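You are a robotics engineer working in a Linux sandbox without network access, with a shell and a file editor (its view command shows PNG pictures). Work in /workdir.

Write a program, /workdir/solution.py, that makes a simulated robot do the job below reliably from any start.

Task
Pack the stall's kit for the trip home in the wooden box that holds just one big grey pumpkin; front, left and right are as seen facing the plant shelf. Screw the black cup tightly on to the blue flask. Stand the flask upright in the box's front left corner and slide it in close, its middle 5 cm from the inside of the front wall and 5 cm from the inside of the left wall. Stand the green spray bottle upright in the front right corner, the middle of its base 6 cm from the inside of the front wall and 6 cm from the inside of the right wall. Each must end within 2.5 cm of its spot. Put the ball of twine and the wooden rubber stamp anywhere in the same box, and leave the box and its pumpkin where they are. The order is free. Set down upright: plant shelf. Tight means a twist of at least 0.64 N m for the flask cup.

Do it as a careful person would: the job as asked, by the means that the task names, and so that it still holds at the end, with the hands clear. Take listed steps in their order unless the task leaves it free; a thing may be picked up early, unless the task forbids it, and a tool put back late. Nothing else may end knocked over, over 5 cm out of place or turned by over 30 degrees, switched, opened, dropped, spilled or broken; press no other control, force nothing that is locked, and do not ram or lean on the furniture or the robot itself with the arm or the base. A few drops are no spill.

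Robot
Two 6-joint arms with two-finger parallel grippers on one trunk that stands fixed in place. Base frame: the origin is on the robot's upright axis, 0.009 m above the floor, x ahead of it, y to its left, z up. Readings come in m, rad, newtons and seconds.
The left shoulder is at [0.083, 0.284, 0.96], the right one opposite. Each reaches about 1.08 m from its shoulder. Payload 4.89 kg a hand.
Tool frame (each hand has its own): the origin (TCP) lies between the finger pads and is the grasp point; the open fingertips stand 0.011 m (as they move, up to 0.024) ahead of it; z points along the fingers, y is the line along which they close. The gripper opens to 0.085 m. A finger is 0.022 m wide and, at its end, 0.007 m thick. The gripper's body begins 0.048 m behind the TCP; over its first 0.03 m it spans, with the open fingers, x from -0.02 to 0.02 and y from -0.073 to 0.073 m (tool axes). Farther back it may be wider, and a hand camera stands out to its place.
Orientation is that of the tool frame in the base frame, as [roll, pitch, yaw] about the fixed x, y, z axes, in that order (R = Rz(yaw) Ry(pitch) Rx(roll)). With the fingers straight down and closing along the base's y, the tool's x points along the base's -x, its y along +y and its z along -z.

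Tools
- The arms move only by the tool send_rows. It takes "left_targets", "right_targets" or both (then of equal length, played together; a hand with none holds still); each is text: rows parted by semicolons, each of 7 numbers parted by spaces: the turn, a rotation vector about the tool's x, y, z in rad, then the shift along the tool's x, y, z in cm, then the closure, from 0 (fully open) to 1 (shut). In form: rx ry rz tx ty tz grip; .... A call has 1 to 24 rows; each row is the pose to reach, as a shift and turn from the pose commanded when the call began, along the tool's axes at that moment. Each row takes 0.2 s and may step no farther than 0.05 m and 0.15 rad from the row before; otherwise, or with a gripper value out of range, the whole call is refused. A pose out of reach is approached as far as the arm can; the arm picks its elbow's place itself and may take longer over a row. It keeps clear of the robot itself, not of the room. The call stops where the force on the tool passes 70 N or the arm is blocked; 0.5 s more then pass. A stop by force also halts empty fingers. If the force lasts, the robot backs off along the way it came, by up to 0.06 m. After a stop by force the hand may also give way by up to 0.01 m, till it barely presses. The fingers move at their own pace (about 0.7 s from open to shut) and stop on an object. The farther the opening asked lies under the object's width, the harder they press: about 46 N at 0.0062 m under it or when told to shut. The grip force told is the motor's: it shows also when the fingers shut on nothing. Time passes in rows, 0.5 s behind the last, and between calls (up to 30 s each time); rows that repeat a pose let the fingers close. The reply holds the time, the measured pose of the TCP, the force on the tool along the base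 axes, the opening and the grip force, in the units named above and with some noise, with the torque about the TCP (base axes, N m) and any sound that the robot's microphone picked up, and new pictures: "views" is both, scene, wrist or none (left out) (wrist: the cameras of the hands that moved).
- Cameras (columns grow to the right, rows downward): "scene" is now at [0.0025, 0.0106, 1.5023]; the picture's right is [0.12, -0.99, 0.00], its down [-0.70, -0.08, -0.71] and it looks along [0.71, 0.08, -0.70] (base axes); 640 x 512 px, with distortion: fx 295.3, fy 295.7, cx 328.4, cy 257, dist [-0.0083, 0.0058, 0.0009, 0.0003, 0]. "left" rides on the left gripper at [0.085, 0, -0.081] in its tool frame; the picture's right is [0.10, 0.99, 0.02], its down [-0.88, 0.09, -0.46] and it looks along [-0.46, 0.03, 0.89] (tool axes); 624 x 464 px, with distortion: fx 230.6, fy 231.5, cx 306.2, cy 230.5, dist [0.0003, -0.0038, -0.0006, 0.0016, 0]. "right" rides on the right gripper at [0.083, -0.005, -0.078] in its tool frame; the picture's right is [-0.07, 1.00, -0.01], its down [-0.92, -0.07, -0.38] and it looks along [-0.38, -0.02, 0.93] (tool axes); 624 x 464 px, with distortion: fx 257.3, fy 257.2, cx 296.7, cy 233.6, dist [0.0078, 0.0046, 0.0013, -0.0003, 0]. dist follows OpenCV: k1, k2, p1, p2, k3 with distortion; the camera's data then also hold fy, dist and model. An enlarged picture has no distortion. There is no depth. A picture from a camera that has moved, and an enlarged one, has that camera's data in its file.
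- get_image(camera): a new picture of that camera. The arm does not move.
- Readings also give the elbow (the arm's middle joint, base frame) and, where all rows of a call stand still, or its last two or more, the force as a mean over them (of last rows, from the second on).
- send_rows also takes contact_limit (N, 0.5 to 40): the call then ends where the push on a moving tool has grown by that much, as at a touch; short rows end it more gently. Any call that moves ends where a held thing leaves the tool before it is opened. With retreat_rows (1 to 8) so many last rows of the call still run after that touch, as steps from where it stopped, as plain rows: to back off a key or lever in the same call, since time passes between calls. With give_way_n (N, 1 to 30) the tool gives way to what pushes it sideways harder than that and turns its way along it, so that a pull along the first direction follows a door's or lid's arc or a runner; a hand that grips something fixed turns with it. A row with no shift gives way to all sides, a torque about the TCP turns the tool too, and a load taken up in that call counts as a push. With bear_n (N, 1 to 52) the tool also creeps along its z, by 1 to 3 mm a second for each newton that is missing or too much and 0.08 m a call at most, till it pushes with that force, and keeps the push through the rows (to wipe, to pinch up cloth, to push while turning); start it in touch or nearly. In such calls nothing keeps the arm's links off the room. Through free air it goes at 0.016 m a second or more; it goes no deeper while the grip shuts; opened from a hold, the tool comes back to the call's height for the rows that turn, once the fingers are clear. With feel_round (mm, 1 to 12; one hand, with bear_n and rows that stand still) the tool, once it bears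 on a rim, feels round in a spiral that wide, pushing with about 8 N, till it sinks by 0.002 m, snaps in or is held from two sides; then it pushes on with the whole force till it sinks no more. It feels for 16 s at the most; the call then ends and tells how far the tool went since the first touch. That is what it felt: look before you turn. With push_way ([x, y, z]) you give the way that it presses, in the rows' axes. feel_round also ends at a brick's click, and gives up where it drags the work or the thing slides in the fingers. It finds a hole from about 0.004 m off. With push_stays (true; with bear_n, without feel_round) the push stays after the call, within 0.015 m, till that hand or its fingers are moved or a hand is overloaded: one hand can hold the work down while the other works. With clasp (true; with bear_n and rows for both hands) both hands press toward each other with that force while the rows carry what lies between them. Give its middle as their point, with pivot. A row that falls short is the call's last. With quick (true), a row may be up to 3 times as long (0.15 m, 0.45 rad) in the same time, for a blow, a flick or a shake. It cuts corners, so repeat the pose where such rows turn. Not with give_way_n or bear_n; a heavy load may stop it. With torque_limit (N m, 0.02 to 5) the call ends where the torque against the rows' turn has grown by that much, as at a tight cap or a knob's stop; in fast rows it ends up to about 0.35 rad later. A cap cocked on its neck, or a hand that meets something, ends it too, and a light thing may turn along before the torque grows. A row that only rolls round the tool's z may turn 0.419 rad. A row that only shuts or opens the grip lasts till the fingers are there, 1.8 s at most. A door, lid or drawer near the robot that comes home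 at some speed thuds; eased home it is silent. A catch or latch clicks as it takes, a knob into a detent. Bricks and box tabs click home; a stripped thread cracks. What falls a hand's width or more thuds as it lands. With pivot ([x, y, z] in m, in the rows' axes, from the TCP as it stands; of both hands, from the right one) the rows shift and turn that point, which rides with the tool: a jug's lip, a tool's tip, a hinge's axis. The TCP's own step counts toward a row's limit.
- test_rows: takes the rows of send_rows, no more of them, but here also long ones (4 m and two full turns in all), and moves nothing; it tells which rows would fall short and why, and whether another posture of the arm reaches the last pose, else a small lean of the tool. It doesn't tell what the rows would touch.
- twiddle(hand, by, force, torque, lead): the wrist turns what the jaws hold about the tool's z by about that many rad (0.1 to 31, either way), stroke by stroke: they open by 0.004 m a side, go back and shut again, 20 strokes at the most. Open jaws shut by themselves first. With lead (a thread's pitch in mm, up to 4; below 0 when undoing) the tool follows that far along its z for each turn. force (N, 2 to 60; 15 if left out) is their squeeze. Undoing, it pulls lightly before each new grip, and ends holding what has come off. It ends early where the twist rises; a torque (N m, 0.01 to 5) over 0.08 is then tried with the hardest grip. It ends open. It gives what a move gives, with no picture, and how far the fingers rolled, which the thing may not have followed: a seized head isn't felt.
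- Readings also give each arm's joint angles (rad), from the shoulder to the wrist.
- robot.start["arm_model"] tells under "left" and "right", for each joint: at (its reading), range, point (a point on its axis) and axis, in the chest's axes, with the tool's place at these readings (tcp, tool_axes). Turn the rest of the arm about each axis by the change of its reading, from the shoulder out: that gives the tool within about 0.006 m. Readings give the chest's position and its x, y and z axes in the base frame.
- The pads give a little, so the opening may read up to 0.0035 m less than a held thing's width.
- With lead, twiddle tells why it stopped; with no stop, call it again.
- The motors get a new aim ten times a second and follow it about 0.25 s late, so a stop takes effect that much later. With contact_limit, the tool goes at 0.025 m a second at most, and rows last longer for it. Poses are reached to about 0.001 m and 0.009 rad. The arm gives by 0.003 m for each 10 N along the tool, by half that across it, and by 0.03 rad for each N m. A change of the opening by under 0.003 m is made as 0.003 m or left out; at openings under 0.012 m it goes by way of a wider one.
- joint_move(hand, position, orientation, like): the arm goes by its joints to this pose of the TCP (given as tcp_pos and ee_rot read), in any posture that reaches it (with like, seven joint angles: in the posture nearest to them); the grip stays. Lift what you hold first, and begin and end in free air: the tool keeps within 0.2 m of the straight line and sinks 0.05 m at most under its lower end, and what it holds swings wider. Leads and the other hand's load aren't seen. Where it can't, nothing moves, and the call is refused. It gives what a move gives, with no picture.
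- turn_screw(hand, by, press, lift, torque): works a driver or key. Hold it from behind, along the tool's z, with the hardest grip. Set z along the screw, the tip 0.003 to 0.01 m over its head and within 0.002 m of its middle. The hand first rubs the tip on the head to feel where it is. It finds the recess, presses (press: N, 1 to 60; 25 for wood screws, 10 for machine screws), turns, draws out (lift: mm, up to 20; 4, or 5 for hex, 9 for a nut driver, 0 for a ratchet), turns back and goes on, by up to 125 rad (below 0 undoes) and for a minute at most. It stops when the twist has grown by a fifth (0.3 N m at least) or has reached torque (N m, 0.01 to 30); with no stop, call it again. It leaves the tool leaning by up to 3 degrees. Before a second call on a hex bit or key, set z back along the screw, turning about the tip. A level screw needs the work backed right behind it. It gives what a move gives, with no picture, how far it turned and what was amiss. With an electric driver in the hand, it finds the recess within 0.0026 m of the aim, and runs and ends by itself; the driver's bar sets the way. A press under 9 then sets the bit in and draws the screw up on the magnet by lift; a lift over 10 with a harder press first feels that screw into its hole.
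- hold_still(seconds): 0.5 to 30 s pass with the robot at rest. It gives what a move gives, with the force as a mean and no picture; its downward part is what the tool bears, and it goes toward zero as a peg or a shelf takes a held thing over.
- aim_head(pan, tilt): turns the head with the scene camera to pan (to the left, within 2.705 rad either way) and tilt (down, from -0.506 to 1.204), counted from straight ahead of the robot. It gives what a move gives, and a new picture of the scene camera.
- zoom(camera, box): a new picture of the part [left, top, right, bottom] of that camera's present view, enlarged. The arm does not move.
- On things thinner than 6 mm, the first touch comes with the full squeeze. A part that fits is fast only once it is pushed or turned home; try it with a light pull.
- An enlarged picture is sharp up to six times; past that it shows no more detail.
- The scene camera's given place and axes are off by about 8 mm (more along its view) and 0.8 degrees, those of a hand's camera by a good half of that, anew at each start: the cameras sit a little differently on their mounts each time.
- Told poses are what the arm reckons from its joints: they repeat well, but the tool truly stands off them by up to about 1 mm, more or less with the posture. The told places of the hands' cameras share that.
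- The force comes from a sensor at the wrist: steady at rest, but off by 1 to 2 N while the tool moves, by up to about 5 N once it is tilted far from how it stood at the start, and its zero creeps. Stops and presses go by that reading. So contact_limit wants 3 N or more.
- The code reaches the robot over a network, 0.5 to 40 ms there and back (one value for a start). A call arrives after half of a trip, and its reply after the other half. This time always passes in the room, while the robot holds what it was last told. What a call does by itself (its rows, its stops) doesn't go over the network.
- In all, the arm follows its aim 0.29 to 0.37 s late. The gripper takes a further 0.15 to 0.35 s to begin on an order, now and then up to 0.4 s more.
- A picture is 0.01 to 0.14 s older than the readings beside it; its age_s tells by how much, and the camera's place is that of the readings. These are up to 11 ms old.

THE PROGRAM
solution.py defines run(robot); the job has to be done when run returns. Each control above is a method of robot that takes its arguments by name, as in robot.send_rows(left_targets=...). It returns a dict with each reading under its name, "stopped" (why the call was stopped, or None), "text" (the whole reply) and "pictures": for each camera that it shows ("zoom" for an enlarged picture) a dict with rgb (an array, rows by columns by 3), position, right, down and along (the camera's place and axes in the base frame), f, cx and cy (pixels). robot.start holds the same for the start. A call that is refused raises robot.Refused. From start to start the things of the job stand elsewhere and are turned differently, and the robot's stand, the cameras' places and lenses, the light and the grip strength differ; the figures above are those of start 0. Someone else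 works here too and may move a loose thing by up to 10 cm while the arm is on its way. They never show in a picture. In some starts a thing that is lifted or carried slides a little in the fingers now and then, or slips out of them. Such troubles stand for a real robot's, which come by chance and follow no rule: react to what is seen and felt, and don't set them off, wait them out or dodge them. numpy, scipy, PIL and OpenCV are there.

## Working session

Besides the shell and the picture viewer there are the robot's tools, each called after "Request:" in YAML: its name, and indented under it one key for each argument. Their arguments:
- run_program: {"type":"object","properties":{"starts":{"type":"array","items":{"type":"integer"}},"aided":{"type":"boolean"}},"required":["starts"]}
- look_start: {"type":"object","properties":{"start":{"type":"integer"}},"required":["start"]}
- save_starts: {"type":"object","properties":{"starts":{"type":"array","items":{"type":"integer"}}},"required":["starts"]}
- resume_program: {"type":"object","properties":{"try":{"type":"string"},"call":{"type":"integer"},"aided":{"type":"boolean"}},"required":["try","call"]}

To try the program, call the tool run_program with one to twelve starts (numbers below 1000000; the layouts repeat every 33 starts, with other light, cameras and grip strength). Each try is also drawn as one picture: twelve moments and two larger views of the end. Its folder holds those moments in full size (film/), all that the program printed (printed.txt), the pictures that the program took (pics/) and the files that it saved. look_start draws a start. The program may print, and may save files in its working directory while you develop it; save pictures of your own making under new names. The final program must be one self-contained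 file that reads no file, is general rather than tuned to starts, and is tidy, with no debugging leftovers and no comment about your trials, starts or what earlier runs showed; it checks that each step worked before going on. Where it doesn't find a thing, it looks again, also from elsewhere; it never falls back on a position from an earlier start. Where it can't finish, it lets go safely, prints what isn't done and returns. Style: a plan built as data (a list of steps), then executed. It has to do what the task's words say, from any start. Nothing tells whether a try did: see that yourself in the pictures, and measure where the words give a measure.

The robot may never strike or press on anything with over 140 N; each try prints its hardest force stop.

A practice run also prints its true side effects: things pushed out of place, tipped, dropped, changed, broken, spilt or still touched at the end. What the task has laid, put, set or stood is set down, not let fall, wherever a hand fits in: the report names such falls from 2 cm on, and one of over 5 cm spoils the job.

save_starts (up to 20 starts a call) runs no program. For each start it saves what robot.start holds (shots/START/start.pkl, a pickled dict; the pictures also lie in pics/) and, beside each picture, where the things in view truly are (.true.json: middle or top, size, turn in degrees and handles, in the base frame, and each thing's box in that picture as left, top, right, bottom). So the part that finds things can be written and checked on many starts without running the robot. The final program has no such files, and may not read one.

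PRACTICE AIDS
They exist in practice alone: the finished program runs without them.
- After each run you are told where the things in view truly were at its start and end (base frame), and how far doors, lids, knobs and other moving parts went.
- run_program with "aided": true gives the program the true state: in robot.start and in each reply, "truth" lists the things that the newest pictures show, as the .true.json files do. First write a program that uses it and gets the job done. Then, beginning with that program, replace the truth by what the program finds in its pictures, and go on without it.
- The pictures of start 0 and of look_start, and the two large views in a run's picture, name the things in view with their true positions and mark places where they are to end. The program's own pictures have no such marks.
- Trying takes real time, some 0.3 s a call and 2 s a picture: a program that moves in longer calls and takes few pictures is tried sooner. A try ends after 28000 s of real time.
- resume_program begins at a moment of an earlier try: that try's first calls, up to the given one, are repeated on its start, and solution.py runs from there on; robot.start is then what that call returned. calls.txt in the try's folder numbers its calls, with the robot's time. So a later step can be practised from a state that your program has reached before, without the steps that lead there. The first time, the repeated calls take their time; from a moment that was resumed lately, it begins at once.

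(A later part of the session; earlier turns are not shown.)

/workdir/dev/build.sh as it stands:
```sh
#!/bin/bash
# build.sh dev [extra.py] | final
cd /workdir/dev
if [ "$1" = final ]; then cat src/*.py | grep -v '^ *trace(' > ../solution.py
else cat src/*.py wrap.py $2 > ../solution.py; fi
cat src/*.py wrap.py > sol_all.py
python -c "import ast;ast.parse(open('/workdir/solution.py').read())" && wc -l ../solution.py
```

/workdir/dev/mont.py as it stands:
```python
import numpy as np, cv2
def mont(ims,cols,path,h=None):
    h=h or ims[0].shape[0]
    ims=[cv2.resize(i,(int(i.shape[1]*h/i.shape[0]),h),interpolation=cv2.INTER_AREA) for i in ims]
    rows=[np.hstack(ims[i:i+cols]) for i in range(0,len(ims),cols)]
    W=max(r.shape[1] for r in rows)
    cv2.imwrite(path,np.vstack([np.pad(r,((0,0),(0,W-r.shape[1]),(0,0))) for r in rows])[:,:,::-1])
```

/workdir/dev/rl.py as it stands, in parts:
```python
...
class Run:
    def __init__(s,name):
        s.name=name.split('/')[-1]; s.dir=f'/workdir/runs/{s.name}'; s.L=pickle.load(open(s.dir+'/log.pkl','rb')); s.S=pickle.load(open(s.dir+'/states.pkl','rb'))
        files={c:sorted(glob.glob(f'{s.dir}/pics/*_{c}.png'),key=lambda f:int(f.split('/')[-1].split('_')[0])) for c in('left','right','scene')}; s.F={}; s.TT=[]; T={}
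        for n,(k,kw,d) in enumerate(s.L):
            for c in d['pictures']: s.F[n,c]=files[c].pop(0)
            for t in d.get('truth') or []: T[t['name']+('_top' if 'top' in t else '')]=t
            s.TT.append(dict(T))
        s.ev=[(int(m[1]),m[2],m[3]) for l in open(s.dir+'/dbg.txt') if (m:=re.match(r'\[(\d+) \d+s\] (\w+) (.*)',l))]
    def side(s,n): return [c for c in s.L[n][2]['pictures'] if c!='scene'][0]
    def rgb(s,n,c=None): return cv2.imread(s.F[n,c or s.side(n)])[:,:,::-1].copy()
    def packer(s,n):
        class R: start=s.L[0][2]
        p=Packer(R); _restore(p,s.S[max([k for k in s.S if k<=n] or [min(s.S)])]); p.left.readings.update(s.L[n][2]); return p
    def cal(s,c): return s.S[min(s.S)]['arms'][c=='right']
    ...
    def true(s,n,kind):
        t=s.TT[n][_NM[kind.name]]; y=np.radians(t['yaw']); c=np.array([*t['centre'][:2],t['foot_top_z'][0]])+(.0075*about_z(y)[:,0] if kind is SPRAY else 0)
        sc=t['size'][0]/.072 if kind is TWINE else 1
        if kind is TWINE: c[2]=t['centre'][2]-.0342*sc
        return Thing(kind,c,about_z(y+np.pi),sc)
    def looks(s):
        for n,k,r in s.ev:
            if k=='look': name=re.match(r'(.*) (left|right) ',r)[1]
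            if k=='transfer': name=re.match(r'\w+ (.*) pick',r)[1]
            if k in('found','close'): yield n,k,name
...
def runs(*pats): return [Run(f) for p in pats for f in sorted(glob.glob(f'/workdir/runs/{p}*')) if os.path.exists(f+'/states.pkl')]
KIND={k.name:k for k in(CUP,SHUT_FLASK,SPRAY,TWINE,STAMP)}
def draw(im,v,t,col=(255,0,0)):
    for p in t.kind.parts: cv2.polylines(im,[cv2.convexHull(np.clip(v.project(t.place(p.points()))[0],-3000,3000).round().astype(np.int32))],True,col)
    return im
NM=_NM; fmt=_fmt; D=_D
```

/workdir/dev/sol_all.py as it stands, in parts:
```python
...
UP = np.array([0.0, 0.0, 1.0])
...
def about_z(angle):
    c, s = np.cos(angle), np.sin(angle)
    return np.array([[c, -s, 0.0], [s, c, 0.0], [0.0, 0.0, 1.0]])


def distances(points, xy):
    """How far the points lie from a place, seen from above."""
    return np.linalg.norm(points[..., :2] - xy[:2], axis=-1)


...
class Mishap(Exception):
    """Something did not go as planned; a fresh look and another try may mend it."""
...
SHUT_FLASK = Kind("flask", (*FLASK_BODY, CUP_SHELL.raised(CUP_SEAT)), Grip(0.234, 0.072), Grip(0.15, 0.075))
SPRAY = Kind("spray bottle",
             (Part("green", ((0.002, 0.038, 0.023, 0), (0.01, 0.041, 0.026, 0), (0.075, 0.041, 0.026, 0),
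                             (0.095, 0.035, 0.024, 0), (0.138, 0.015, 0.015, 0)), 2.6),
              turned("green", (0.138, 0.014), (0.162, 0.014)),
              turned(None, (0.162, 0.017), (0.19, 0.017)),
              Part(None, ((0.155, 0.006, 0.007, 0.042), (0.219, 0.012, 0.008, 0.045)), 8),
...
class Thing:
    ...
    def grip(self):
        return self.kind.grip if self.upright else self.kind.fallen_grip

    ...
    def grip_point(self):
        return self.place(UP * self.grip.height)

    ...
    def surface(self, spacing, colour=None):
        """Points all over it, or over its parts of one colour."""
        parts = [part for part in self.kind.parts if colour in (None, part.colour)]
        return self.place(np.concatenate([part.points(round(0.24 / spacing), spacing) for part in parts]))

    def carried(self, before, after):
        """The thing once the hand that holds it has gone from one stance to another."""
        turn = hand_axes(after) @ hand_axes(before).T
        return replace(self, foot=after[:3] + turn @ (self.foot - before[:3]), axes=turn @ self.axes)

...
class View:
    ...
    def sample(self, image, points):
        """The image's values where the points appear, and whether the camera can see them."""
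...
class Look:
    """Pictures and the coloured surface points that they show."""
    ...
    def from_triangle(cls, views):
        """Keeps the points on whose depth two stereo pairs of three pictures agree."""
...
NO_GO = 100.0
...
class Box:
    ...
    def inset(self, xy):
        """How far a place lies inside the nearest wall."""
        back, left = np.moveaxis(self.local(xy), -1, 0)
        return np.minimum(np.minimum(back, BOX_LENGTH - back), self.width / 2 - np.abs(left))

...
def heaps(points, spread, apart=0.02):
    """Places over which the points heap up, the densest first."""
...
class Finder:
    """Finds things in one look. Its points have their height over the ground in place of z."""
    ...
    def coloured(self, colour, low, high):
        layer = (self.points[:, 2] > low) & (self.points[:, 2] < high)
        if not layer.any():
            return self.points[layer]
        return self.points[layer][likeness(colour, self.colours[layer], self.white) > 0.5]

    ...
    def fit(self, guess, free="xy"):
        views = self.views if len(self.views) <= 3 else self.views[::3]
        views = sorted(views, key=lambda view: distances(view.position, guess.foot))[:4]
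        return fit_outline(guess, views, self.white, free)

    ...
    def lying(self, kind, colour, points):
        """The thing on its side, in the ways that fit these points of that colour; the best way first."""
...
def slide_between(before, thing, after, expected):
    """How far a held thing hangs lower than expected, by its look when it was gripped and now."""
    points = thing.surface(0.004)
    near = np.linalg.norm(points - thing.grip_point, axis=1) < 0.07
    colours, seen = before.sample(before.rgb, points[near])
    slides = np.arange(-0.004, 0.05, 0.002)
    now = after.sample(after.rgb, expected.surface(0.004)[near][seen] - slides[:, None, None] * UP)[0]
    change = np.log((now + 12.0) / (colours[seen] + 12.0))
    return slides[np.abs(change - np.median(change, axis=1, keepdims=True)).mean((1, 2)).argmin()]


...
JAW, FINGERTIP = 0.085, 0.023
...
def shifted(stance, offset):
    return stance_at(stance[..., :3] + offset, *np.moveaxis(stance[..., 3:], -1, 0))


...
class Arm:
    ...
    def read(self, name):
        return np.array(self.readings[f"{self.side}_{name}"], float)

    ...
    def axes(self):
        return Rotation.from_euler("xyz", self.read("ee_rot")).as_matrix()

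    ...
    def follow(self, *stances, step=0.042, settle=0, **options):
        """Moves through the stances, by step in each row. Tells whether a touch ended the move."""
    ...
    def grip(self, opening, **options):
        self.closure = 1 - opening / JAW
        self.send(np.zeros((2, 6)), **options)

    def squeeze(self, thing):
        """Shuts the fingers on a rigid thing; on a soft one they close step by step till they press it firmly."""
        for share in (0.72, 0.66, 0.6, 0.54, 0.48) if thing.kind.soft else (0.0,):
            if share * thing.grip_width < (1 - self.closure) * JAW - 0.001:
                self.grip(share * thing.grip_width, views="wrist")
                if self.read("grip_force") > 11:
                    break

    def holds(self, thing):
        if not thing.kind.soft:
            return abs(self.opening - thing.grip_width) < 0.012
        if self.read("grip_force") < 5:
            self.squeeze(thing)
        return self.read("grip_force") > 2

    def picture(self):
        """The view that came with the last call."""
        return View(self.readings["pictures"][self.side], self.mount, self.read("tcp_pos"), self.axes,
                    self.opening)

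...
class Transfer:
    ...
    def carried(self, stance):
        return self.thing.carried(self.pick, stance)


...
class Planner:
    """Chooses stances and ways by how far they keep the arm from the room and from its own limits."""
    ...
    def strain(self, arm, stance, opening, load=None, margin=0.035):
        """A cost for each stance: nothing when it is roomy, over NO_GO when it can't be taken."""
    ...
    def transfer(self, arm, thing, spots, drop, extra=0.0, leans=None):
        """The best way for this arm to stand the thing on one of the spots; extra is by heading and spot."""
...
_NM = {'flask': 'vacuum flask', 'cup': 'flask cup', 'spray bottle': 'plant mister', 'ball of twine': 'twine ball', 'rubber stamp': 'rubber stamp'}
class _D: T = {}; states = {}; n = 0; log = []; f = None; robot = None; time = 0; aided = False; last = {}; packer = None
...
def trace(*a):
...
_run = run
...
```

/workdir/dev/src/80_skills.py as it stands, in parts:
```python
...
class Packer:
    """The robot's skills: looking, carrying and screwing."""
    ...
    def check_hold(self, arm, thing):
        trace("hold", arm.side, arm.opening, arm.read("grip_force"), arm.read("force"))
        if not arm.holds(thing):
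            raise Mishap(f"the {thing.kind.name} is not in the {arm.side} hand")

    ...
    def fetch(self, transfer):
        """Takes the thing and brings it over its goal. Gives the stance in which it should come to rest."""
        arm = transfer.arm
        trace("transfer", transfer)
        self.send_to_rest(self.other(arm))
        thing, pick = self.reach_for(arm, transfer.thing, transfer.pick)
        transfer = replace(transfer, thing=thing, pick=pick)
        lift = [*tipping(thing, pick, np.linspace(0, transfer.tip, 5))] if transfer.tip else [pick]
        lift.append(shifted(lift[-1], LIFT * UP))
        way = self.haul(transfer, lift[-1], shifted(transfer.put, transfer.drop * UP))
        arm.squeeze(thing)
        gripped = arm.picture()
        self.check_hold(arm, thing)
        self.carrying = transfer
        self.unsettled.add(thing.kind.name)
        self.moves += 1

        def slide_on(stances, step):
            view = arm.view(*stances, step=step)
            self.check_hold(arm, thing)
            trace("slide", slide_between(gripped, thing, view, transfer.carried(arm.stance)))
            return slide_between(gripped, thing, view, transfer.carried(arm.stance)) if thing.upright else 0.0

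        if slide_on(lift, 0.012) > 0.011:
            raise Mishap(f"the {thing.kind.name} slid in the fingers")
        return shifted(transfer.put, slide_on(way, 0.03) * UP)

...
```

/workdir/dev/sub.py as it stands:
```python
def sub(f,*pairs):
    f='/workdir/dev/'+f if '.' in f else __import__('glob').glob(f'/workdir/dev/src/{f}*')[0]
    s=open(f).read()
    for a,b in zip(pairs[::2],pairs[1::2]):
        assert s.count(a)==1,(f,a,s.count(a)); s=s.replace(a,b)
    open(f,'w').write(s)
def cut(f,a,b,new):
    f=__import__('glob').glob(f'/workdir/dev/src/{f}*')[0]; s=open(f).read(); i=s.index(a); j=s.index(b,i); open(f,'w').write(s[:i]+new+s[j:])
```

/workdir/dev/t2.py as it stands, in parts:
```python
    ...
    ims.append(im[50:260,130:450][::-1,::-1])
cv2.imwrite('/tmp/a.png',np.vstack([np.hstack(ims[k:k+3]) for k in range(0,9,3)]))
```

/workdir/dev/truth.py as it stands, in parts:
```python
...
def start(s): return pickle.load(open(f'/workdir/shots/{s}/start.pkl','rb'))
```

```bash
cd /workdir/dev; python - <<'E'
from sub import *
cut('80',"        arm.squeeze(thing)\n        gripped","        if slide_on(lift","""        arm.squeeze(thing)
        gripped, in_hand = arm.picture(), transfer.carried(arm.stance)
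        self.check_hold(arm, thing)
        self.carrying = transfer
        self.unsettled.add(thing.kind.name)
        self.moves += 1

        def slide_on(stances, step):
            view = arm.view(*stances, step=step)
            self.check_hold(arm, thing)
            trace("slide", slide_between(gripped, in_hand, view, transfer.carried(arm.stance)))
            if thing.kind.soft or not thing.upright:
                return 0.0
            return slide_between(gripped, in_hand, view, transfer.carried(arm.stance))

""")
E
grep -n "slide_on" -A3 src/80_skills.py | tail -12; cat sub.py
cat > inj.py <<'E'

def _experiment(robot):
    rng = np.random.default_rng(int(1e4 * robot.start['left_tcp_pos'][0]))
    todo = {['flask', 'spray bottle'][rng.integers(2)], 'rubber stamp', 'ball of twine'}
    orig = Packer.set_down
    def set_down(p, stance, slide_to=None):
        t = p.carrying; name = t.thing.kind.name; arm = t.arm; boxed = p.room.box.inset(stance) > 0
        if name in todo and (boxed or name == 'rubber stamp'):
            todo.discard(name)
            h = rng.uniform(.07, .13) if boxed else .05; a = rng.uniform(0, 2 * np.pi); tilt = rng.uniform(.25, .4) if name != 'rubber stamp' else .5
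            s0 = shifted(stance, h * UP)
            for _ in range(30):
                a = rng.uniform(0, 2 * np.pi); s = s0 + [0, 0, 0, 0, tilt * np.cos(a), tilt * np.sin(a)]; s = shifted(s, t.carried(s0).foot - t.carried(s).foot)
                if Planner(p.room, without=name).strain(arm, s, JAW) < NO_GO: break
            else: s = s0
            arm.follow(s, step=.008, contact_limit=6); arm.grip(min(JAW, t.thing.grip_width + .02)); arm.grip(0.0)
            _D.proxy.get_image(camera='scene'); trace('note', 'INJ', _D.T[_NM[name]]['tilt'])
            raise Mishap('injected')
        return orig(p, stance, slide_to)
    Packer.set_down = set_down
    _run(robot)
E
./build.sh dev inj.py
```

```text
206:        def slide_on(stances, step):
207-            view = arm.view(*stances, step=step)
208-            self.check_hold(arm, thing)
209-            trace("slide", slide_between(gripped, in_hand, view, transfer.carried(arm.stance)))
--
214:        if slide_on(lift, 0.012) > 0.011:
215-            raise Mishap(f"the {thing.kind.name} slid in the fingers")
216:        return shifted(transfer.put, slide_on(way, 0.03) * UP)
217-
218-    def set_down(self, stance, slide_to=None):
219-        """Lowers the load till it rests, about at this stance; slides it on to a spot if given, and lets go."""
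def sub(f,*pairs):
    f='/workdir/dev/'+f if '.' in f else __import__('glob').glob(f'/workdir/dev/src/{f}*')[0]
    s=open(f).read()
    for a,b in zip(pairs[::2],pairs[1::2]):
        assert s.count(a)==1,(f,a,s.count(a)); s=s.replace(a,b)
    open(f,'w').write(s)
def cut(f,a,b,new):
    f=__import__('glob').glob(f'/workdir/dev/src/{f}*')[0]; s=open(f).read(); i=s.index(a); j=s.index(b,i); open(f,'w').write(s[:i]+new+s[j:])
1922 ../solution.py
```

Request:
run_program:
  starts: [34,35,37,38,41,42]
  aided: true

```text
start 34: the program ran to its end; ended at 968 s after 397 calls; force stops 0; side effects: twine ball was dropped, not set down; twine ball was let fall 11 cm into its place; picture: runs/020_start34/film.png
truly, at the start (base frame, m): flask cup middle [0.544, 0.258, 0.799], turned -93.0 degrees; vacuum flask middle [0.533, 0.147, 0.893], turned 30.0 degrees; left wooden box top [0.894, -0.275, 0.735], turned -93.0 degrees; plant mister middle [0.615, 0.546, 0.879], turned -93.0 degrees; twine ball middle [0.744, 0.223, 0.799], turned -126.0 degrees; left wooden box middle [0.897, -0.275, 0.793], turned -93.0 degrees; rubber stamp middle [0.691, 0.127, 0.805], turned -151.0 degrees; plant mister trigger middle [0.616, 0.577, 0.946], turned to -0.0 degrees (shut 0.0, open 20.0)
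truly, at the end (base frame, m): flask cup middle [0.714, -0.16, 0.967], turned -107.0 degrees; vacuum flask middle [0.714, -0.16, 0.862], turned 21.0 degrees; plant mister middle [0.714, -0.356, 0.848], turned -90.0 degrees; twine ball middle [0.848, -0.242, 0.768], turned -124.0 degrees; left wooden box middle [0.897, -0.275, 0.793], turned -93.0 degrees; rubber stamp middle [0.822, -0.359, 0.774], turned -155.0 degrees; small pumpkin middle [0.666, -0.682, 0.842], turned 124.0 degrees; small pumpkin middle [0.67, -0.573, 0.834], turned -158.0 degrees
truly, parts that move: plant mister trigger turns from 0 (shut) to 20 (open) degrees: -0 at the start, -0 to -0 on the way, -0 at the end; shop scale tare button slides from 0 (shut) to 2 (open) mm: -0 at the start, -0 to -0 on the way, -0 at the end

start 35: the program ran to its end; ended at 1205 s after 454 calls; force stops 0; side effects: flask tipped; flask was dropped, not set down; stamp was dropped, not set down; rubber stamp was let fall 13 cm into its place; picture: runs/020_start35/film.png
truly, at the start (base frame, m): flask cup middle [0.535, 0.187, 0.794], turned -97.0 degrees; vacuum flask middle [0.645, 0.051, 0.887], turned -152.0 degrees; left wooden box top [0.846, -0.369, 0.73], turned -97.0 degrees; plant mister middle [0.646, 0.221, 0.873], turned -97.0 degrees; twine ball middle [0.757, 0.161, 0.797], turned 67.0 degrees; left wooden box middle [0.848, -0.369, 0.788], turned -97.0 degrees; rubber stamp middle [0.757, 0.063, 0.8], turned -112.0 degrees; plant mister trigger middle [0.649, 0.252, 0.941], turned to -0.0 degrees (shut 0.0, open 20.0)
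truly, at the end (base frame, m): flask cup middle [0.63, -0.463, 0.875], turned -74.0 degrees; vacuum flask middle [0.656, -0.376, 0.821], turned -163.0 degrees; left wooden box top [0.845, -0.37, 0.73], turned -97.0 degrees; plant mister middle [0.646, 0.221, 0.873], turned -97.0 degrees; twine ball middle [0.825, -0.336, 0.766], turned 132.0 degrees; left wooden box middle [0.848, -0.369, 0.788], turned -97.0 degrees; rubber stamp middle [0.791, -0.454, 0.769], turned 54.0 degrees; small pumpkin middle [0.6, -0.656, 0.826], turned -160.0 degrees; small pumpkin middle [0.589, -0.759, 0.836], turned 119.0 degrees; white acorn squash middle [0.665, -0.723, 0.852], turned -112.0 degrees; onion squash middle [0.704, -0.639, 0.851], turned -71.0 degrees
truly, parts that move: plant mister trigger turns from 0 (shut) to 20 (open) degrees: -0 at the start, -0 to -0 on the way, -0 at the end; shop scale tare button slides from 0 (shut) to 2 (open) mm: -0 at the start, -0 to -0 on the way, -0 at the end
Not done: stand the flask in the front left corner (there is no room for the hand with the flask).
Not done: stand the spray bottle in the front right corner (there is no room for the hand with the spray bottle).

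start 37: the program ran to its end; ended at 3428 s after 1330 calls; force stops 0; side effects: mister tipped; twine ball was dropped, not set down; stamp was dropped, not set down; twine ball was let fall 8 cm into its place; rubber stamp was let fall 9 cm into its place; picture: runs/020_start37/film.png
truly, at the start (base frame, m): flask cup middle [0.502, 0.293, 0.787], turned -84.0 degrees; vacuum flask middle [0.602, 0.258, 0.881], turned -82.0 degrees; left wooden box top [0.93, -0.179, 0.723], turned -84.0 degrees; plant mister middle [0.465, 0.463, 0.867], turned -84.0 degrees; twine ball middle [0.596, 0.425, 0.789], turned -64.0 degrees; left wooden box middle [0.932, -0.178, 0.781], turned -84.0 degrees; rubber stamp middle [0.505, 0.208, 0.793], turned -173.0 degrees; plant mister trigger middle [0.461, 0.493, 0.935], turned to -0.0 degrees (shut 0.0, open 20.0); vegetable brush middle [0.675, 0.698, 0.796], turned -89.0 degrees
truly, at the end (base frame, m): flask cup middle [0.734, -0.094, 0.955], turned -99.0 degrees; vacuum flask middle [0.734, -0.094, 0.85], turned -97.0 degrees; left wooden box top [0.93, -0.179, 0.723], turned -84.0 degrees; plant mister middle [0.894, -0.254, 0.762], turned 73.0 degrees; twine ball middle [0.913, -0.089, 0.758], turned -155.0 degrees; left wooden box middle [0.932, -0.178, 0.781], turned -84.0 degrees; rubber stamp middle [0.837, -0.13, 0.762], turned -152.0 degrees
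truly, parts that move: plant mister trigger turns from 0 (shut) to 20 (open) degrees: -0 at the start, -0 to -0 on the way, -0 at the end; shop scale tare button slides from 0 (shut) to 2 (open) mm: -0 at the start, -0 to -0 on the way, -0 at the end; print key slides from 0 (shut) to 4 (open) mm: -0 at the start, -0 to -0 on the way, -0 at the end; lid of the ink pad turns from 0 (shut) to 180 (open) degrees: 180 at the start, 180 to 180 on the way, 180 at the end; power switch of the label printer slides from 0 (shut) to 16 (open) mm: 0 at the start, 0 to 0 on the way, 0 at the end; lid of the label printer turns from 0 (shut) to 105 (open) degrees: -0 at the start, -0 to -0 on the way, -0 at the end
Not done: stand the spray bottle in the front right corner (the spray bottle is not where it was).

start 38: the program ran to its end; ended at 1236 s after 484 calls; force stops 0; side effects: flask tipped; flask was dropped, not set down; twine ball was dropped, not set down; twine ball was let fall 9 cm into its place; rubber stamp was let fall 5 cm into its place; picture: runs/020_start38/film.png
truly, at the start (base frame, m): flask cup middle [0.549, 0.27, 0.802], turned -86.0 degrees; vacuum flask middle [0.681, 0.126, 0.895], turned 152.0 degrees; left wooden box top [0.956, -0.221, 0.738], turned -86.0 degrees; plant mister middle [0.739, 0.473, 0.881], turned -86.0 degrees; twine ball middle [0.731, 0.355, 0.805], turned 17.0 degrees; left wooden box middle [0.958, -0.22, 0.796], turned -86.0 degrees; rubber stamp middle [0.69, 0.253, 0.808], turned -25.0 degrees; plant mister trigger middle [0.737, 0.504, 0.949], turned to -0.0 degrees (shut 0.0, open 20.0)
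truly, at the end (base frame, m): flask cup middle [0.789, 0.111, 0.045], turned 154.0 degrees; vacuum flask middle [0.836, 0.206, 0.046], turned -27.0 degrees; left wooden box top [0.956, -0.223, 0.738], turned -86.0 degrees; plant mister middle [0.784, -0.318, 0.85], turned -90.0 degrees; twine ball middle [0.892, -0.284, 0.775], turned -12.0 degrees; left wooden box middle [0.958, -0.223, 0.796], turned -86.0 degrees; rubber stamp middle [0.94, -0.098, 0.776], turned -18.0 degrees
truly, parts that move: plant mister trigger turns from 0 (shut) to 20 (open) degrees: -0 at the start, -0 to -0 on the way, -0 at the end; shop scale tare button slides from 0 (shut) to 2 (open) mm: -0 at the start, -0 to -0 on the way, -0 at the end
Not done: stand the flask in the front left corner (the flask was not found).
Not done: put the rubber stamp in the box (the flask was not found).

start 41: the program ran to its end; ended at 863 s after 344 calls; force stops 0; side effects: twine ball was dropped, not set down; stamp was dropped, not set down; twine ball was let fall 9 cm into its place; rubber stamp was let fall 11 cm into its place; picture: runs/020_start41/film.png
truly, at the start (base frame, m): flask cup middle [0.508, 0.296, 0.8], turned -89.0 degrees; vacuum flask middle [0.544, 0.184, 0.893], turned 74.0 degrees; left wooden box top [0.895, -0.211, 0.736], turned -89.0 degrees; plant mister middle [0.555, 0.448, 0.879], turned -89.0 degrees; twine ball middle [0.721, 0.288, 0.804], turned -174.0 degrees; left wooden box middle [0.897, -0.21, 0.794], turned -89.0 degrees; rubber stamp middle [0.713, 0.191, 0.806], turned -149.0 degrees; plant mister trigger middle [0.554, 0.479, 0.947], turned to -0.0 degrees (shut 0.0, open 20.0)
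truly, at the end (base frame, m): flask cup middle [0.709, -0.11, 0.968], turned -89.0 degrees; vacuum flask middle [0.709, -0.11, 0.862], turned 75.0 degrees; left wooden box top [0.895, -0.211, 0.736], turned -89.0 degrees; plant mister middle [0.722, -0.301, 0.848], turned -90.0 degrees; twine ball middle [0.868, -0.152, 0.773], turned -160.0 degrees; left wooden box middle [0.897, -0.21, 0.794], turned -89.0 degrees; rubber stamp middle [0.81, -0.243, 0.775], turned -158.0 degrees
truly, parts that move: plant mister trigger turns from 0 (shut) to 20 (open) degrees: -0 at the start, -0 to -0 on the way, -0 at the end; shop scale tare button slides from 0 (shut) to 2 (open) mm: -0 at the start, -0 to -0 on the way, -0 at the end

start 42: the program ran to its end; ended at 1352 s after 527 calls; force stops 0; side effects: twine ball was dropped, not set down; twine ball was let fall 10 cm into its place; picture: runs/020_start42/film.png
truly, at the start (base frame, m): flask cup middle [0.539, 0.337, 0.797], turned -89.0 degrees; vacuum flask middle [0.557, 0.197, 0.89], turned -91.0 degrees; left wooden box top [0.924, -0.171, 0.733], turned -89.0 degrees; plant mister middle [0.481, 0.559, 0.876], turned -89.0 degrees; twine ball middle [0.583, 0.45, 0.799], turned 44.0 degrees; left wooden box middle [0.926, -0.171, 0.791], turned -89.0 degrees; rubber stamp middle [0.773, 0.196, 0.803], turned 120.0 degrees; plant mister trigger middle [0.481, 0.589, 0.944], turned to -0.0 degrees (shut 0.0, open 20.0)
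truly, at the end (base frame, m): flask cup middle [0.735, -0.066, 0.965], turned -91.0 degrees; vacuum flask middle [0.735, -0.066, 0.859], turned -93.0 degrees; left wooden box top [0.924, -0.171, 0.733], turned -89.0 degrees; plant mister middle [0.749, -0.264, 0.845], turned -90.0 degrees; twine ball middle [0.887, -0.073, 0.769], turned -49.0 degrees; left wooden box middle [0.926, -0.171, 0.791], turned -89.0 degrees; rubber stamp middle [0.877, -0.203, 0.772], turned 143.0 degrees
truly, parts that move: plant mister trigger turns from 0 (shut) to 20 (open) degrees: -0 at the start, -0 to -0 on the way, -0 at the end; shop scale tare button slides from 0 (shut) to 2 (open) mm: -0 at the start, -0 to -0 on the way, -0 at the end; lid of the ink pad turns from 0 (shut) to 180 (open) degrees: 180 at the start, 180 to 180 on the way, 180 at the end; print key slides from 0 (shut) to 4 (open) mm: -0 at the start, -0 to -0 on the way, -0 at the end; power switch of the label printer slides from 0 (shut) to 16 (open) mm: 0 at the start, 0 to 0 on the way, 0 at the end
Not done: put the ball of twine in the box (the ball of twine was not found).
```

```bash
cd /workdir/dev; python summ.py 020 | grep -v '^ *$\|END calls' | sed 's/NOTfound/NF/g; s/the //g; s/MISHAP/M/; s/is not where it was/NW/' | tr -s ' \n' ' ' | sed 's/==/\n==/g' | cut -c1-1100
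```

```text
== 020_start34 flask [4.2 0.4] spray [ 4.9 -2.8] |54 l:cup c0.4 l0 dz6 err[-2.9 -1.7] tw5.794 twist22 g81 |104 r:flask c0.0 l0 !! [117] None ['heard: thud'] INJ 0 M[119] injected |125 r:flask c0.0 l0 dz1 |149 r:twine c1.7 l15 !! [157] stopped in row 2 (right hand): held thing left tool; commanded pose is now measured one [] M[157] stopped in row 2 (right hand): held thing left tool; commanded pose is now measured one |163 r:twine c1.8 l-15 INJ 52 M[179] injected NF[190] NF[194] NF[200] NF[204] NF[209] NF[213] NF[218] NF[222] NF[226] NF[230] NF[234] NF[238] NF[242] NF[246] |251 r:twine c1.9 l-15 dz2 tilt52 |275 r:stamp c1.0 l0 INJ 0 M[290] injected |296 r:stamp c0.9 l0 dz-1 slid[ 0 0 0 -5] tilt12 |320 l:bottle c0.8 l0 dz2 |339 r:bottle c0.1 l0 dz101 slid[ 0 0 0 95] M[353] spray bottle did not come to rest where it should |359 r:bottle c0.2 l0 dz2 
== 020_start35 flask [ 3.1 -134. ] spray [-89.5 649.8] |54 l:cup c0.3 l0 dz6 err[-3.3 -1.6] tw5.777 twist1 g46 |106 r:flask c0.0 l0 INJ 59 M[120] injected M[130] STUCK there is no room for hand with flask |134 r:twine c2.5 l-15 INJ 52 M[149] injected NF[159] NF[163] NF[169] NF[173] NF[178] NF[183] NF[187] |196 r:twine c0.9 l0 dz4 tilt52 |219 r:stamp c1.6 l0 !! [232] None ['heard: thud'] INJ 0 M[234] injected |240 r:stamp c1.5 l0 dz-0 |272 r:stamp c4.0 l0 dz-1 NF[296] NF[300] M[304] STUCK there is no room for hand with spray bottle NF[309] M[313] STUCK there is no room for hand with flask |321 r:stamp c1.9 l0 dz-25 |355 r:stamp c3.0 l0 dz-7 M[382] STUCK there is no room for hand with spray bottle NF[387] M[391] STUCK there is no room for hand with flask |399 r:stamp c1.1 l0 dz-1 M[428] STUCK there is no room for hand with spray bottle NF[433] M[437] STUCK there is no room for hand with flask M[453] STUCK there is no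 room for hand with spray bottle 
== 020_start37 flask [4. 0.] spray [139.3 31.1] |54 l:cup c0.9 l15 dz2 tw6.126 twist5 g48 |105 r:flask c0.3 l15 dz3 |130 r:twine c3.0 l30 INJ 128 M[146] injected NF[156] NF[162] NF[166] NF[171] NF[176] NF[181] NF[185] NF[190] NF[195] NF[199] NF[203] NF[207] NF[211] NF[215] NF[219] NF[223] NF[227] NF[232] NF[237] NF[243] NF[247] NF[252] NF[257] M[257] STUCK ball of twine was not found |261 r:stamp c0.5 l0 INJ 0 M[278] injected !! [280] None ['right hand out of reach, approached as far as arm can: row 5 (row 5: joint 3 at its end (1 is at shoulder); short by 0.006 m and 0.0 rad)'] |284 r:stamp c0.9 l-15 M[293] rubber stamp slid in fingers |301 r:stamp c0.9 l-15 M[310] rubber stamp slid in fingers |318 r:stamp c0.9 l-15 M[327] rubber stamp slid in fingers |335 r:stamp c0.9 l-15 M[344] rubber stamp slid in fingers |352 r:stamp c0.9 l-15 M[361] rubber stamp slid in fingers |369 r:stamp c0.9 l-15 M[378] rubber stamp slid in fingers |386 r:stamp c0.9 l-15 M[395] rubber stamp slid in fingers |403 r:stamp c0.9 l-15 M[412] rubber stamp slid in fingers |421 r:bottle c2.2 l30 INJ 86 M[438] injec
== 020_start38 flask [100.2 331.3] spray [1.3 4.7] |54 l:cup c0.3 l0 dz5 err[-2.5 -1.2] tw5.777 twist17 g45 |105 r:flask c0.3 l15 !! [118] None ['heard: thud'] INJ 90 M[120] injected |130 r:flask c11.0 l-16 err[-34.1 41.8] dz50 slid[27 38 54 60 60] tilt157 M[144] flask did not come to rest where it should |155 r:flask c11.9 l-16 err[-36.2 39.3] dz58 slid[24 52 70 69 69] tilt177 M[169] flask did not come to rest where it should !! [172] stopped in row 6 (right hand): held thing left tool; commanded pose is now measured one ['heard: thud, thud'] NF[180] NF[184] NF[188] NF[192] NF[197] NF[201] M[201] STUCK flask was not found |205 l:twine c2.6 l0 dz3 |227 r:twine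 c1.3 l0 INJ 32 M[244] injected NF[255] NF[259] NF[265] NF[269] NF[275] NF[279] NF[283] NF[287] NF[291] NF[295] |303 r:twine c1.3 l0 dz3 tilt32 |327 r:stamp c2.2 l-30 INJ 41 M[342] injected NF[353] NF[357] NF[362] NF[366] NF[371] NF[375] M[375] STUCK flask was not found |380 l:bottle c0.9 l0 err[-1.8 2.8] dz2 |399 r:bottle c0.4 l15 dz7 NF[425] NF[429] NF[434] NF[438] NF[442] NF[446] M[446] STUCK flask was not found NF[458] NF[46
== 020_start41 flask [ 5.8 -0.8] spray [5.3 0.5] |54 l:cup c0.4 l0 dz3 tw5.777 twist5 g83 |106 r:flask c0.0 l0 !! [119] None ['heard: thud'] INJ 0 M[121] injected |127 r:flask c0.0 l0 dz1 |151 r:twine c3.0 l30 INJ 62 M[166] injected NF[176] NF[181] NF[185] NF[190] NF[194] NF[198] NF[203] NF[207] |215 r:twine c1.4 l15 dz3 tilt62 |240 r:stamp c1.0 l15 !! [253] None ['heard: thud'] INJ 0 M[255] injected !! [257] None ['right hand out of reach, approached as far as arm can: row 6 (row 6: joint 3 at its end (1 is at shoulder); short by 0.006 m and 0.0 rad)'] |261 r:stamp c0.8 l0 dz-4 |284 l:bottle c0.7 l0 dz2 |305 r:bottle c0.4 l15 err[-0.3 -3.5] dz3 
== 020_start42 flask [2.9 3.3] spray [ 3.3 -2.4] |54 l:cup c0.4 l0 dz8 err[-3.9 -3.5] tw6.178 twist5 g79 |105 r:flask c0.0 l0 INJ 0 M[120] injected |126 r:flask c0.0 l0 dz1 |150 l:twine c2.8 l15 dz2 |171 r:twine c1.3 l15 INJ 118 M[188] injected NF[198] NF[203] NF[207] NF[212] NF[216] NF[220] NF[224] NF[228] NF[232] NF[237] NF[242] NF[247] NF[252] NF[256] NF[260] NF[265] NF[269] NF[273] NF[278] NF[283] NF[287] NF[292] NF[296] NF[300] NF[304] NF[308] M[308] STUCK ball of twine was not found |312 r:stamp c1.7 l30 !! [326] None ['heard: thud'] INJ 0 M[328] injected |334 r:stamp c1.6 l15 dz0 |358 l:bottle c1.4 l0 dz2 |377 r:bottle c0.1 l0 dz3 NF[407] NF[412] NF[416] NF[421] NF[425] NF[429] NF[433] NF[437] NF[441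] NF[446] NF[451] NF[456] NF[461] NF[465] NF[469] NF[474] NF[478] NF[482] NF[487] NF[492] NF[496] NF[501] NF[505] NF[509] NF[513] NF[517] M[517] STUCK ball of twine was not found 
```

```bash
cd /workdir/dev; cat > t1.py <<'E'
from rl import *
np.set_printoptions(precision=0,suppress=True,linewidth=220)
for r in runs('020'):
    for n,k,s in r.ev:
        if k=='transfer': name=re.match(r'\w+ (.*) pick',s)[1]
        if k=='note':
            c=np.array([t[NM[name]]['centre'] for t in r.TT[n+8:]]); print(r.name,name,'end-landing',1e3*(c[-1]-c[0]),'lifted',round(1e3*(c[:,2].max()-c[0,2])))
r=Run('020_start37'); print([(n,k,s[:50]) for n,k,s in r.ev if 438<n<480 and k in('found','close','mishap')])
print([(n,s[:70]) for n,k,s in r.ev if 225<n<258 and k=='look'])
E
python t1.py
```

```text
020_start34 flask end-landing [-5. 38.  0.] lifted 48
020_start34 ball of twine end-landing [-1.  0.  0.] lifted 48
020_start34 rubber stamp end-landing [17. -9.  0.] lifted 50
020_start35 flask end-landing [-1.  0.  0.] lifted 0
020_start35 ball of twine end-landing [-21. -21.   0.] lifted 46
020_start35 rubber stamp end-landing [ 6. -7.  0.] lifted 171
020_start37 ball of twine end-landing [102.  -5.   0.] lifted 45
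020_start37 rubber stamp end-landing [-39.  29.   0.] lifted 50
020_start37 spray bottle end-landing [0. 1. 0.] lifted 0
020_start38 flask end-landing [ -52.  454. -729.] lifted 248
020_start38 ball of twine end-landing [38.  5.  0.] lifted 47
020_start38 rubber stamp end-landing [0. 0. 0.] lifted 0
020_start41 flask end-landing [-22.  37.   0.] lifted 49
020_start41 ball of twine end-landing [ 12. -12.   0.] lifted 47
020_start41 rubber stamp end-landing [-36.  -7.   0.] lifted 49
020_start42 flask end-landing [-22.  37.   0.] lifted 49
020_start42 ball of twine end-landing [0. 0. 0.] lifted 0
020_start42 rubber stamp end-landing [-53. -41.   0.] lifted 50
[(444, 'found', '<spray bottle LYING [ 0.795 -0.201  0.747] s1.00 e'), (448, 'found', '<spray bottle LYING [ 0.796 -0.197  0.746] s1.00 e'), (453, 'close', 'None'), (453, 'mishap', 'the spray bottle is not where it was'), (457, 'found', 'None'), (461, 'found', '<spray bottle LYING [ 0.795 -0.198  0.746] s1.00 e'), (466, 'close', 'None'), (466, 'mishap', 'the spray bottle is not where it was'), (470, 'found', 'None'), (474, 'found', '<spray bottle LYING [ 0.795 -0.198  0.746] s1.00 e'), (479, 'close', 'None'), (479, 'mishap', 'the spray bottle is not where it was')]
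[(227, 'ball of twine left [ 0.463  1.086  1.087 -1.047  0.     0.   ] 0.415'), (232, 'ball of twine left [ 0.657  0.996  1.087  3.665 -0.2    0.   ] 2.379'), (237, 'ball of twine right [ 0.892 -0.113  1.087  0.785  0.6    0.   ] 6.851'), (243, 'ball of twine right [ 0.832 -0.26   1.087  2.094  0.     0.   ] 0.279'), (247, 'ball of twine left [0.692 1.03  1.087 0.    0.6   0.   ] 4.537'), (252, 'ball of twine left [ 0.869 -0.049  1.087 -0.785  0.6    0.   ] 3.737'), (257, 'rubber stamp left [ 0.467  0.245  1.087 -0.785  0.     0.   ] 0.006')]
```

```bash
cd /workdir/dev; cat > t1.py <<'E'
from rl import *
ims=[]
for nm,ns in (('020_start37',(292,293,448,453,242)),('020_start38',(129,135)),('020_start35',(129,)),('020_start42',(411,))):
    r=Run(nm)
    for n in ns:
        while not [c for c in r.L[n][2]['pictures'] if c!='scene']: n-=1
        ims+=[cv2.putText(cv2.resize(r.rgb(n),None,fx=.6,fy=.6)[:,:,::-1].copy(),f'{nm[-2:]}:{n}',(5,15),0,.5,(0,255,255))]
cv2.imwrite('/tmp/a.png',np.vstack([np.hstack(ims[k:k+3]) for k in (0,3,6)]))
for r in runs('020'):
    o=[]
    for n,k,s in r.ev:
        if k=='transfer': name=re.match(r'\w+ (.*) pick',s)[1]; o.append(name.split()[-1][0]+':')
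        if k=='slide': o.append('%.0f'%(1e3*float(s)))
    print(r.name,' '.join(o)[:150])
E
python t1.py
```

```text
020_start34 c: 0 0 f: 0 0 f: 0 0 t: t: 0 0 t: 0 0 s: 0 0 s: 0 2 b: 0 0 b: 0 -4 b: 0 0
020_start35 c: 0 0 f: 0 0 t: 0 0 t: 0 0 s: 0 12 s: 0 0 s: 0 0 s: 0 26 s: 0 6 s: 2 2
020_start37 c: 0 4 f: 0 0 t: 0 0 s: 0 0 s: 14 s: 14 s: 14 s: 12 s: 14 s: 12 s: 12 s: 14 b: 0 0 b: b: b: b: b: b: b: b: f: 0 0 t: 0 0 b: b: b: b: b: b: b: b: b: b:
020_start38 c: 0 0 f: 0 0 f: 6 50 f: -2 2 t: 0 0 t: 0 2 t: 0 0 s: 0 0 b: 0 0 b: 0 -4
020_start41 c: 0 2 f: 0 0 f: 0 0 t: 0 0 t: 0 0 s: 0 2 s: 4 4 b: 0 0 b: 0 0
020_start42 c: 0 -2 f: 0 0 f: 0 0 t: 0 0 t: 0 0 s: 0 0 s: 0 0 b: 0 0 b: 0 0
```

View /tmp/a.png

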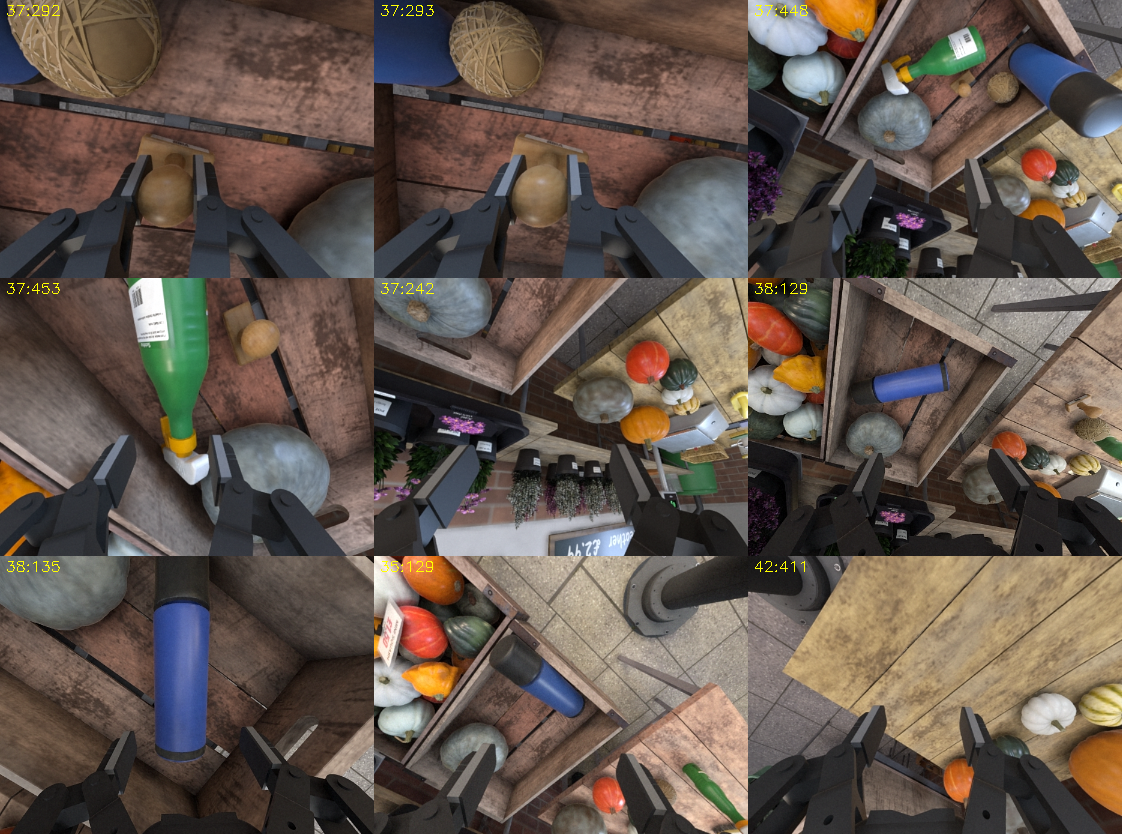

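```bash
cd /workdir/dev; cat > t1.py <<'E'
from rl import *
def curve(before, thing, after, expected, mode):
    def pts(t):
        P=t.surface(0.004); 
        if mode>=2:
            L=(P-t.foot)@t.axes; P=t.foot+(L*[.9,.8 if t.kind.flat_sided else .9,1])@t.axes.T
        return P
    points=pts(thing)
    near = np.linalg.norm(points - thing.grip_point, axis=1) < 0.07 if mode==0 else np.abs(points[:,2]-thing.grip_point[2])<.3*thing.kind.height
    colours, seen = before.sample(before.rgb, points[near])
    slides = np.arange(-0.004, 0.05, 0.002)
    now = after.sample(after.rgb, pts(expected)[near][seen] - slides[:, None, None] * UP)[0]
    change = np.log((now + 12.0) / (colours[seen] + 12.0))
    c=np.abs(change - np.median(change, axis=1, keepdims=True)).mean((1, 2)); return slides[c.argmin()],c.min()/c[2]
out=[]
for r in runs('008','009','011','018','019','020'):
    for n,k,s in r.ev:
        if k=='transfer': name=re.match(r'\w+ (.*) pick',s)[1]; side=s.split()[0]; n0=None
        if k=='hold' and n0 is None: n0=n
        if k=='slide' and side in r.L[n0][2]['pictures'] and (r.TT[n0][NM[name]]['tilt']<10 or name[0]=='b'):
            st=lambda n:getattr(r.packer(n),side).stance
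            t=r.true(n0,KIND[name]); e=t.carried(st(n0),st(n))
            if name[0]=='r': t=replace(t,axes=about_z(.5)@t.axes); e=t.carried(st(n0),st(n))
            c0=np.array(r.TT[n0][NM[name]]['centre']); true=(c0[2]-st(n0)[2])-(r.TT[n][NM[name]]['centre'][2]-st(n)[2])
            v0,v=r.view(n0),r.view(n); out.append((r.name,n,name,true,[curve(v0,t,v,e,m) for m in range(3)]))
print(len(out))
for o in out:
    if o[3]>.006 or any(abs(c[0]-o[3])>.007 for c in o[4]): print(o[0],o[1],o[2][:6],'%.0f'%(1e3*o[3]),'|',' | '.join('%.0f %.2f'%(1e3*a,b) for a,b in o[4]))
E
python t1.py
```

```text
479
011_start5 140 ball o 0 | 0 1.00 | 50 0.98 | 0 1.00
011_start5 227 spray  -0 | 2 0.96 | 2 0.96 | 12 0.92
011_start7 171 ball o 2 | 2 0.94 | 40 0.95 | 2 0.92
011_start8 165 ball o 0 | 2 0.98 | 18 0.89 | 0 1.00
011_start9 242 spray  6 | -4 0.92 | -4 0.92 | -4 0.90
018_start19 224 spray  0 | 22 0.91 | 22 0.93 | 32 0.84
018_start20 163 ball o 7 | -2 0.99 | -2 0.99 | 4 0.97
018_start20 187 rubber -2 | 0 1.00 | 18 0.92 | -2 0.98
018_start20 227 spray  28 | 32 0.33 | 32 0.33 | 38 0.31
018_start23 161 rubber -0 | 2 0.98 | 12 0.99 | 0 1.00
018_start23 208 spray  6 | 8 0.99 | 0 1.00 | 0 1.00
018_start39 233 spray  6 | 10 0.58 | 10 0.57 | 14 0.50
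018_start51 91 cup 4 | 6 0.78 | 12 0.79 | 12 0.70
018_start55 64 cup 10 | 10 0.66 | 20 0.52 | 18 0.47
018_start55 188 rubber 0 | 0 1.00 | 42 0.98 | 0 1.00
019_start25 64 cup 0 | 0 1.00 | 12 0.82 | 12 0.81
019_start26 188 spray  20 | 20 0.38 | 20 0.38 | 22 0.41
019_start29 192 spray  6 | 6 0.82 | 6 0.82 | 8 0.67
019_start31 168 ball o -1 | 40 0.98 | 0 1.00 | 0 1.00
019_start36 138 ball o -0 | 0 1.00 | 28 0.88 | 0 1.00
019_start36 162 rubber -0 | 22 0.95 | 30 0.91 | 28 0.93
019_start47 141 ball o 0 | 0 1.00 | 30 0.90 | 0 1.00
020_start35 230 rubber 0 | 12 0.89 | 12 0.86 | 6 0.93
020_start35 250 rubber 1 | 46 0.99 | 0 1.00 | 0 1.00
020_start35 332 rubber 0 | 32 0.77 | 28 0.80 | 30 0.83
020_start37 64 cup -0 | 2 0.92 | 4 0.92 | 20 0.84
020_start37 293 rubber -1 | 10 0.89 | 14 0.81 | 14 0.72
020_start37 310 rubber -0 | 12 0.89 | 14 0.84 | 12 0.74
020_start37 327 rubber -0 | 12 0.90 | 14 0.85 | 12 0.72
020_start37 344 rubber -0 | 8 0.89 | 14 0.84 | 12 0.78
020_start37 361 rubber -0 | 14 0.81 | 14 0.75 | 14 0.72
020_start37 378 rubber -1 | 6 0.92 | 14 0.88 | 12 0.76
020_start37 395 rubber -1 | 10 0.93 | 14 0.90 | 10 0.77
020_start37 412 rubber -1 | 12 0.89 | 14 0.85 | 12 0.74
020_start37 1062 rubber -1 | -2 0.98 | 20 0.85 | 20 0.90
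020_start38 217 ball o -0 | 0 1.00 | 36 0.89 | 0 1.00
```

```bash
cd /workdir/dev; python - <<'E'
from sub import *
sub('50','''    slides = np.arange(-0.004, 0.05, 0.002)
''','''    slides = np.arange(0.0, 0.05, 0.002)
''','''    return slides[np.abs(change - np.median(change, axis=1, keepdims=True)).mean((1, 2)).argmin()]
''','''    mismatch = np.abs(change - np.median(change, axis=1, keepdims=True)).mean((1, 2))
    return slides[mismatch.argmin()] if mismatch.min() < 0.7 * mismatch[0] else 0.0
''')
sub('80','''            if thing.kind.soft or not thing.upright:
                return 0.0
            return slide_between(gripped, in_hand, view, transfer.carried(arm.stance))
''','''            return slide_between(gripped, in_hand, view, transfer.carried(arm.stance)) if thing.upright else 0.0
''')
sub('60','''        return self.read("grip_force") > 2
''','''        return self.read("grip_force") > 2 and self.opening > thing.grip_width / 4
''')
E
cat > t1.py <<'E'
from rl import *
np.set_printoptions(precision=2,suppress=True,linewidth=220)
ims=[]
CASES=[('020_start37',n,'spray bottle') for n in (444,453,457,466)]+[('020_start38',n,'flask') for n in (130,135)]+[('020_start35',n,'flask') for n in (130,309)]
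for nm,n,name in CASES:
    r=Run(nm); p=r.packer(n-1); V=[r.view(k) for k in (n-2,n-1,n)]; F=Finder(p.room,Look.from_triangle(V),r.cal(r.side(n))[1])
    kind,col=(SPRAY,'green') if name[0]=='s' else (SHUT_FLASK,'blue'); P=F.coloured(col,.012,.3); im=V[0].rgb.copy(); o=''
    for xy in heaps(P,.022,kind.height/2)[:1]:
        near=P[distances(P,xy)<.75*kind.height]; o+=f'{len(near)} {np.percentile(near[:,2],90):.3f}'
        for g,c in zip(F.lying(kind,col,near)[:4],[(255,0,0),(255,255,0),None,None]):
            t,sh=F.fit(F.fit(g,'xyt')[0],'xyzts'); o+=f' | {sh:.2f} dz{1e3*(t.bottom-g.bottom):.0f} y{np.degrees(t.yaw):.0f} s{t.axes[2,2]:.2f}'
            if c: draw(im,V[0],t,c)
    print(nm,n,o); ims.append(cv2.resize(im,None,fx=.5,fy=.5,interpolation=cv2.INTER_AREA)[:,:,::-1])
cv2.imwrite('/tmp/a.png',np.vstack([np.hstack(ims[k:k+4]) for k in (0,4)]))
for r in runs('011_start3','012','013','014','015','016','017'):
    print(r.name,[(n,nm[0],r.TT[n][NM[nm]]['tilt']) for n,k,nm in r.looks() if NM[nm] in r.TT[n] and r.TT[n][NM[nm]]['tilt']>10 and nm[0]!='b'][:14])
E
python t1.py
```

```text
020_start37 444 1960 0.076 | 0.29 dz9 y178 s0.42 | 0.31 dz8 y178 s0.42 | 0.61 dz5 y-25 s0.15 | 0.54 dz9 y-23 s0.08
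020_start37 453 1217 0.072 | 0.30 dz-27 y-17 s0.07 | 0.28 dz-19 y-16 s-0.03 | 0.30 dz-28 y-17 s0.07 | 0.29 dz-19 y-16 s-0.03
020_start37 457 1438 0.075 | 0.33 dz-47 y-22 s0.40 | 0.35 dz-44 y-18 s0.57 | 0.19 dz-11 y-179 s-0.28 | 0.20 dz-10 y-179 s-0.29
020_start37 466 1341 0.075 | 0.44 dz-48 y-23 s0.58 | 0.31 dz-28 y-17 s0.07 | 0.28 dz12 y171 s-0.14 | 0.29 dz14 y171 s-0.13
020_start38 130 1350 0.076 | 0.58 dz-3 y-53 s0.09 | 0.57 dz-2 y-53 s0.09 | 0.68 dz-12 y132 s0.14 | 0.68 dz-13 y132 s0.14
020_start38 135 2229 0.066 | 0.70 dz1 y-51 s-0.01 | 0.70 dz1 y-51 s-0.01 | 0.71 dz-0 y129 s0.02 | 0.71 dz-0 y129 s0.02
020_start35 130 1061 0.144 | 0.32 dz54 y86 s0.06 | 0.35 dz3 y-111 s0.44 | 0.33 dz1 y80 s-0.31 | 0.73 dz-3 y-106 s0.52
020_start35 309 882 0.156 | 0.44 dz24 y81 s-0.25 | 0.70 dz-6 y-107 s0.52 | 0.46 dz25 y81 s-0.24 | 0.37 dz-31 y-110 s0.57Traceback (most recent call last):
  File "/workdir/dev/t1.py", line 15, in <module>
    for r in runs('011_start3','012','013','014','015','016','017'):
             ~~~~^^^^^^^^^^^^^^^^^^^^^^^^^^^^^^^^^^^^^^^^^^^^^^^^^^
  File "/workdir/dev/rl.py", line 40, in runs
    def runs(*pats): return [Run(f) for p in pats for f in sorted(glob.glob(f'/workdir/runs/{p}*')) if os.path.exists(f+'/states.pkl')]
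                             ~~~^^^
  File "/workdir/dev/rl.py", line 14, in __init__
    for c in d['pictures']: s.F[n,c]=files[c].pop(0)
                                     ~~~~~~~~~~~~^^^
IndexError: pop from empty list
```

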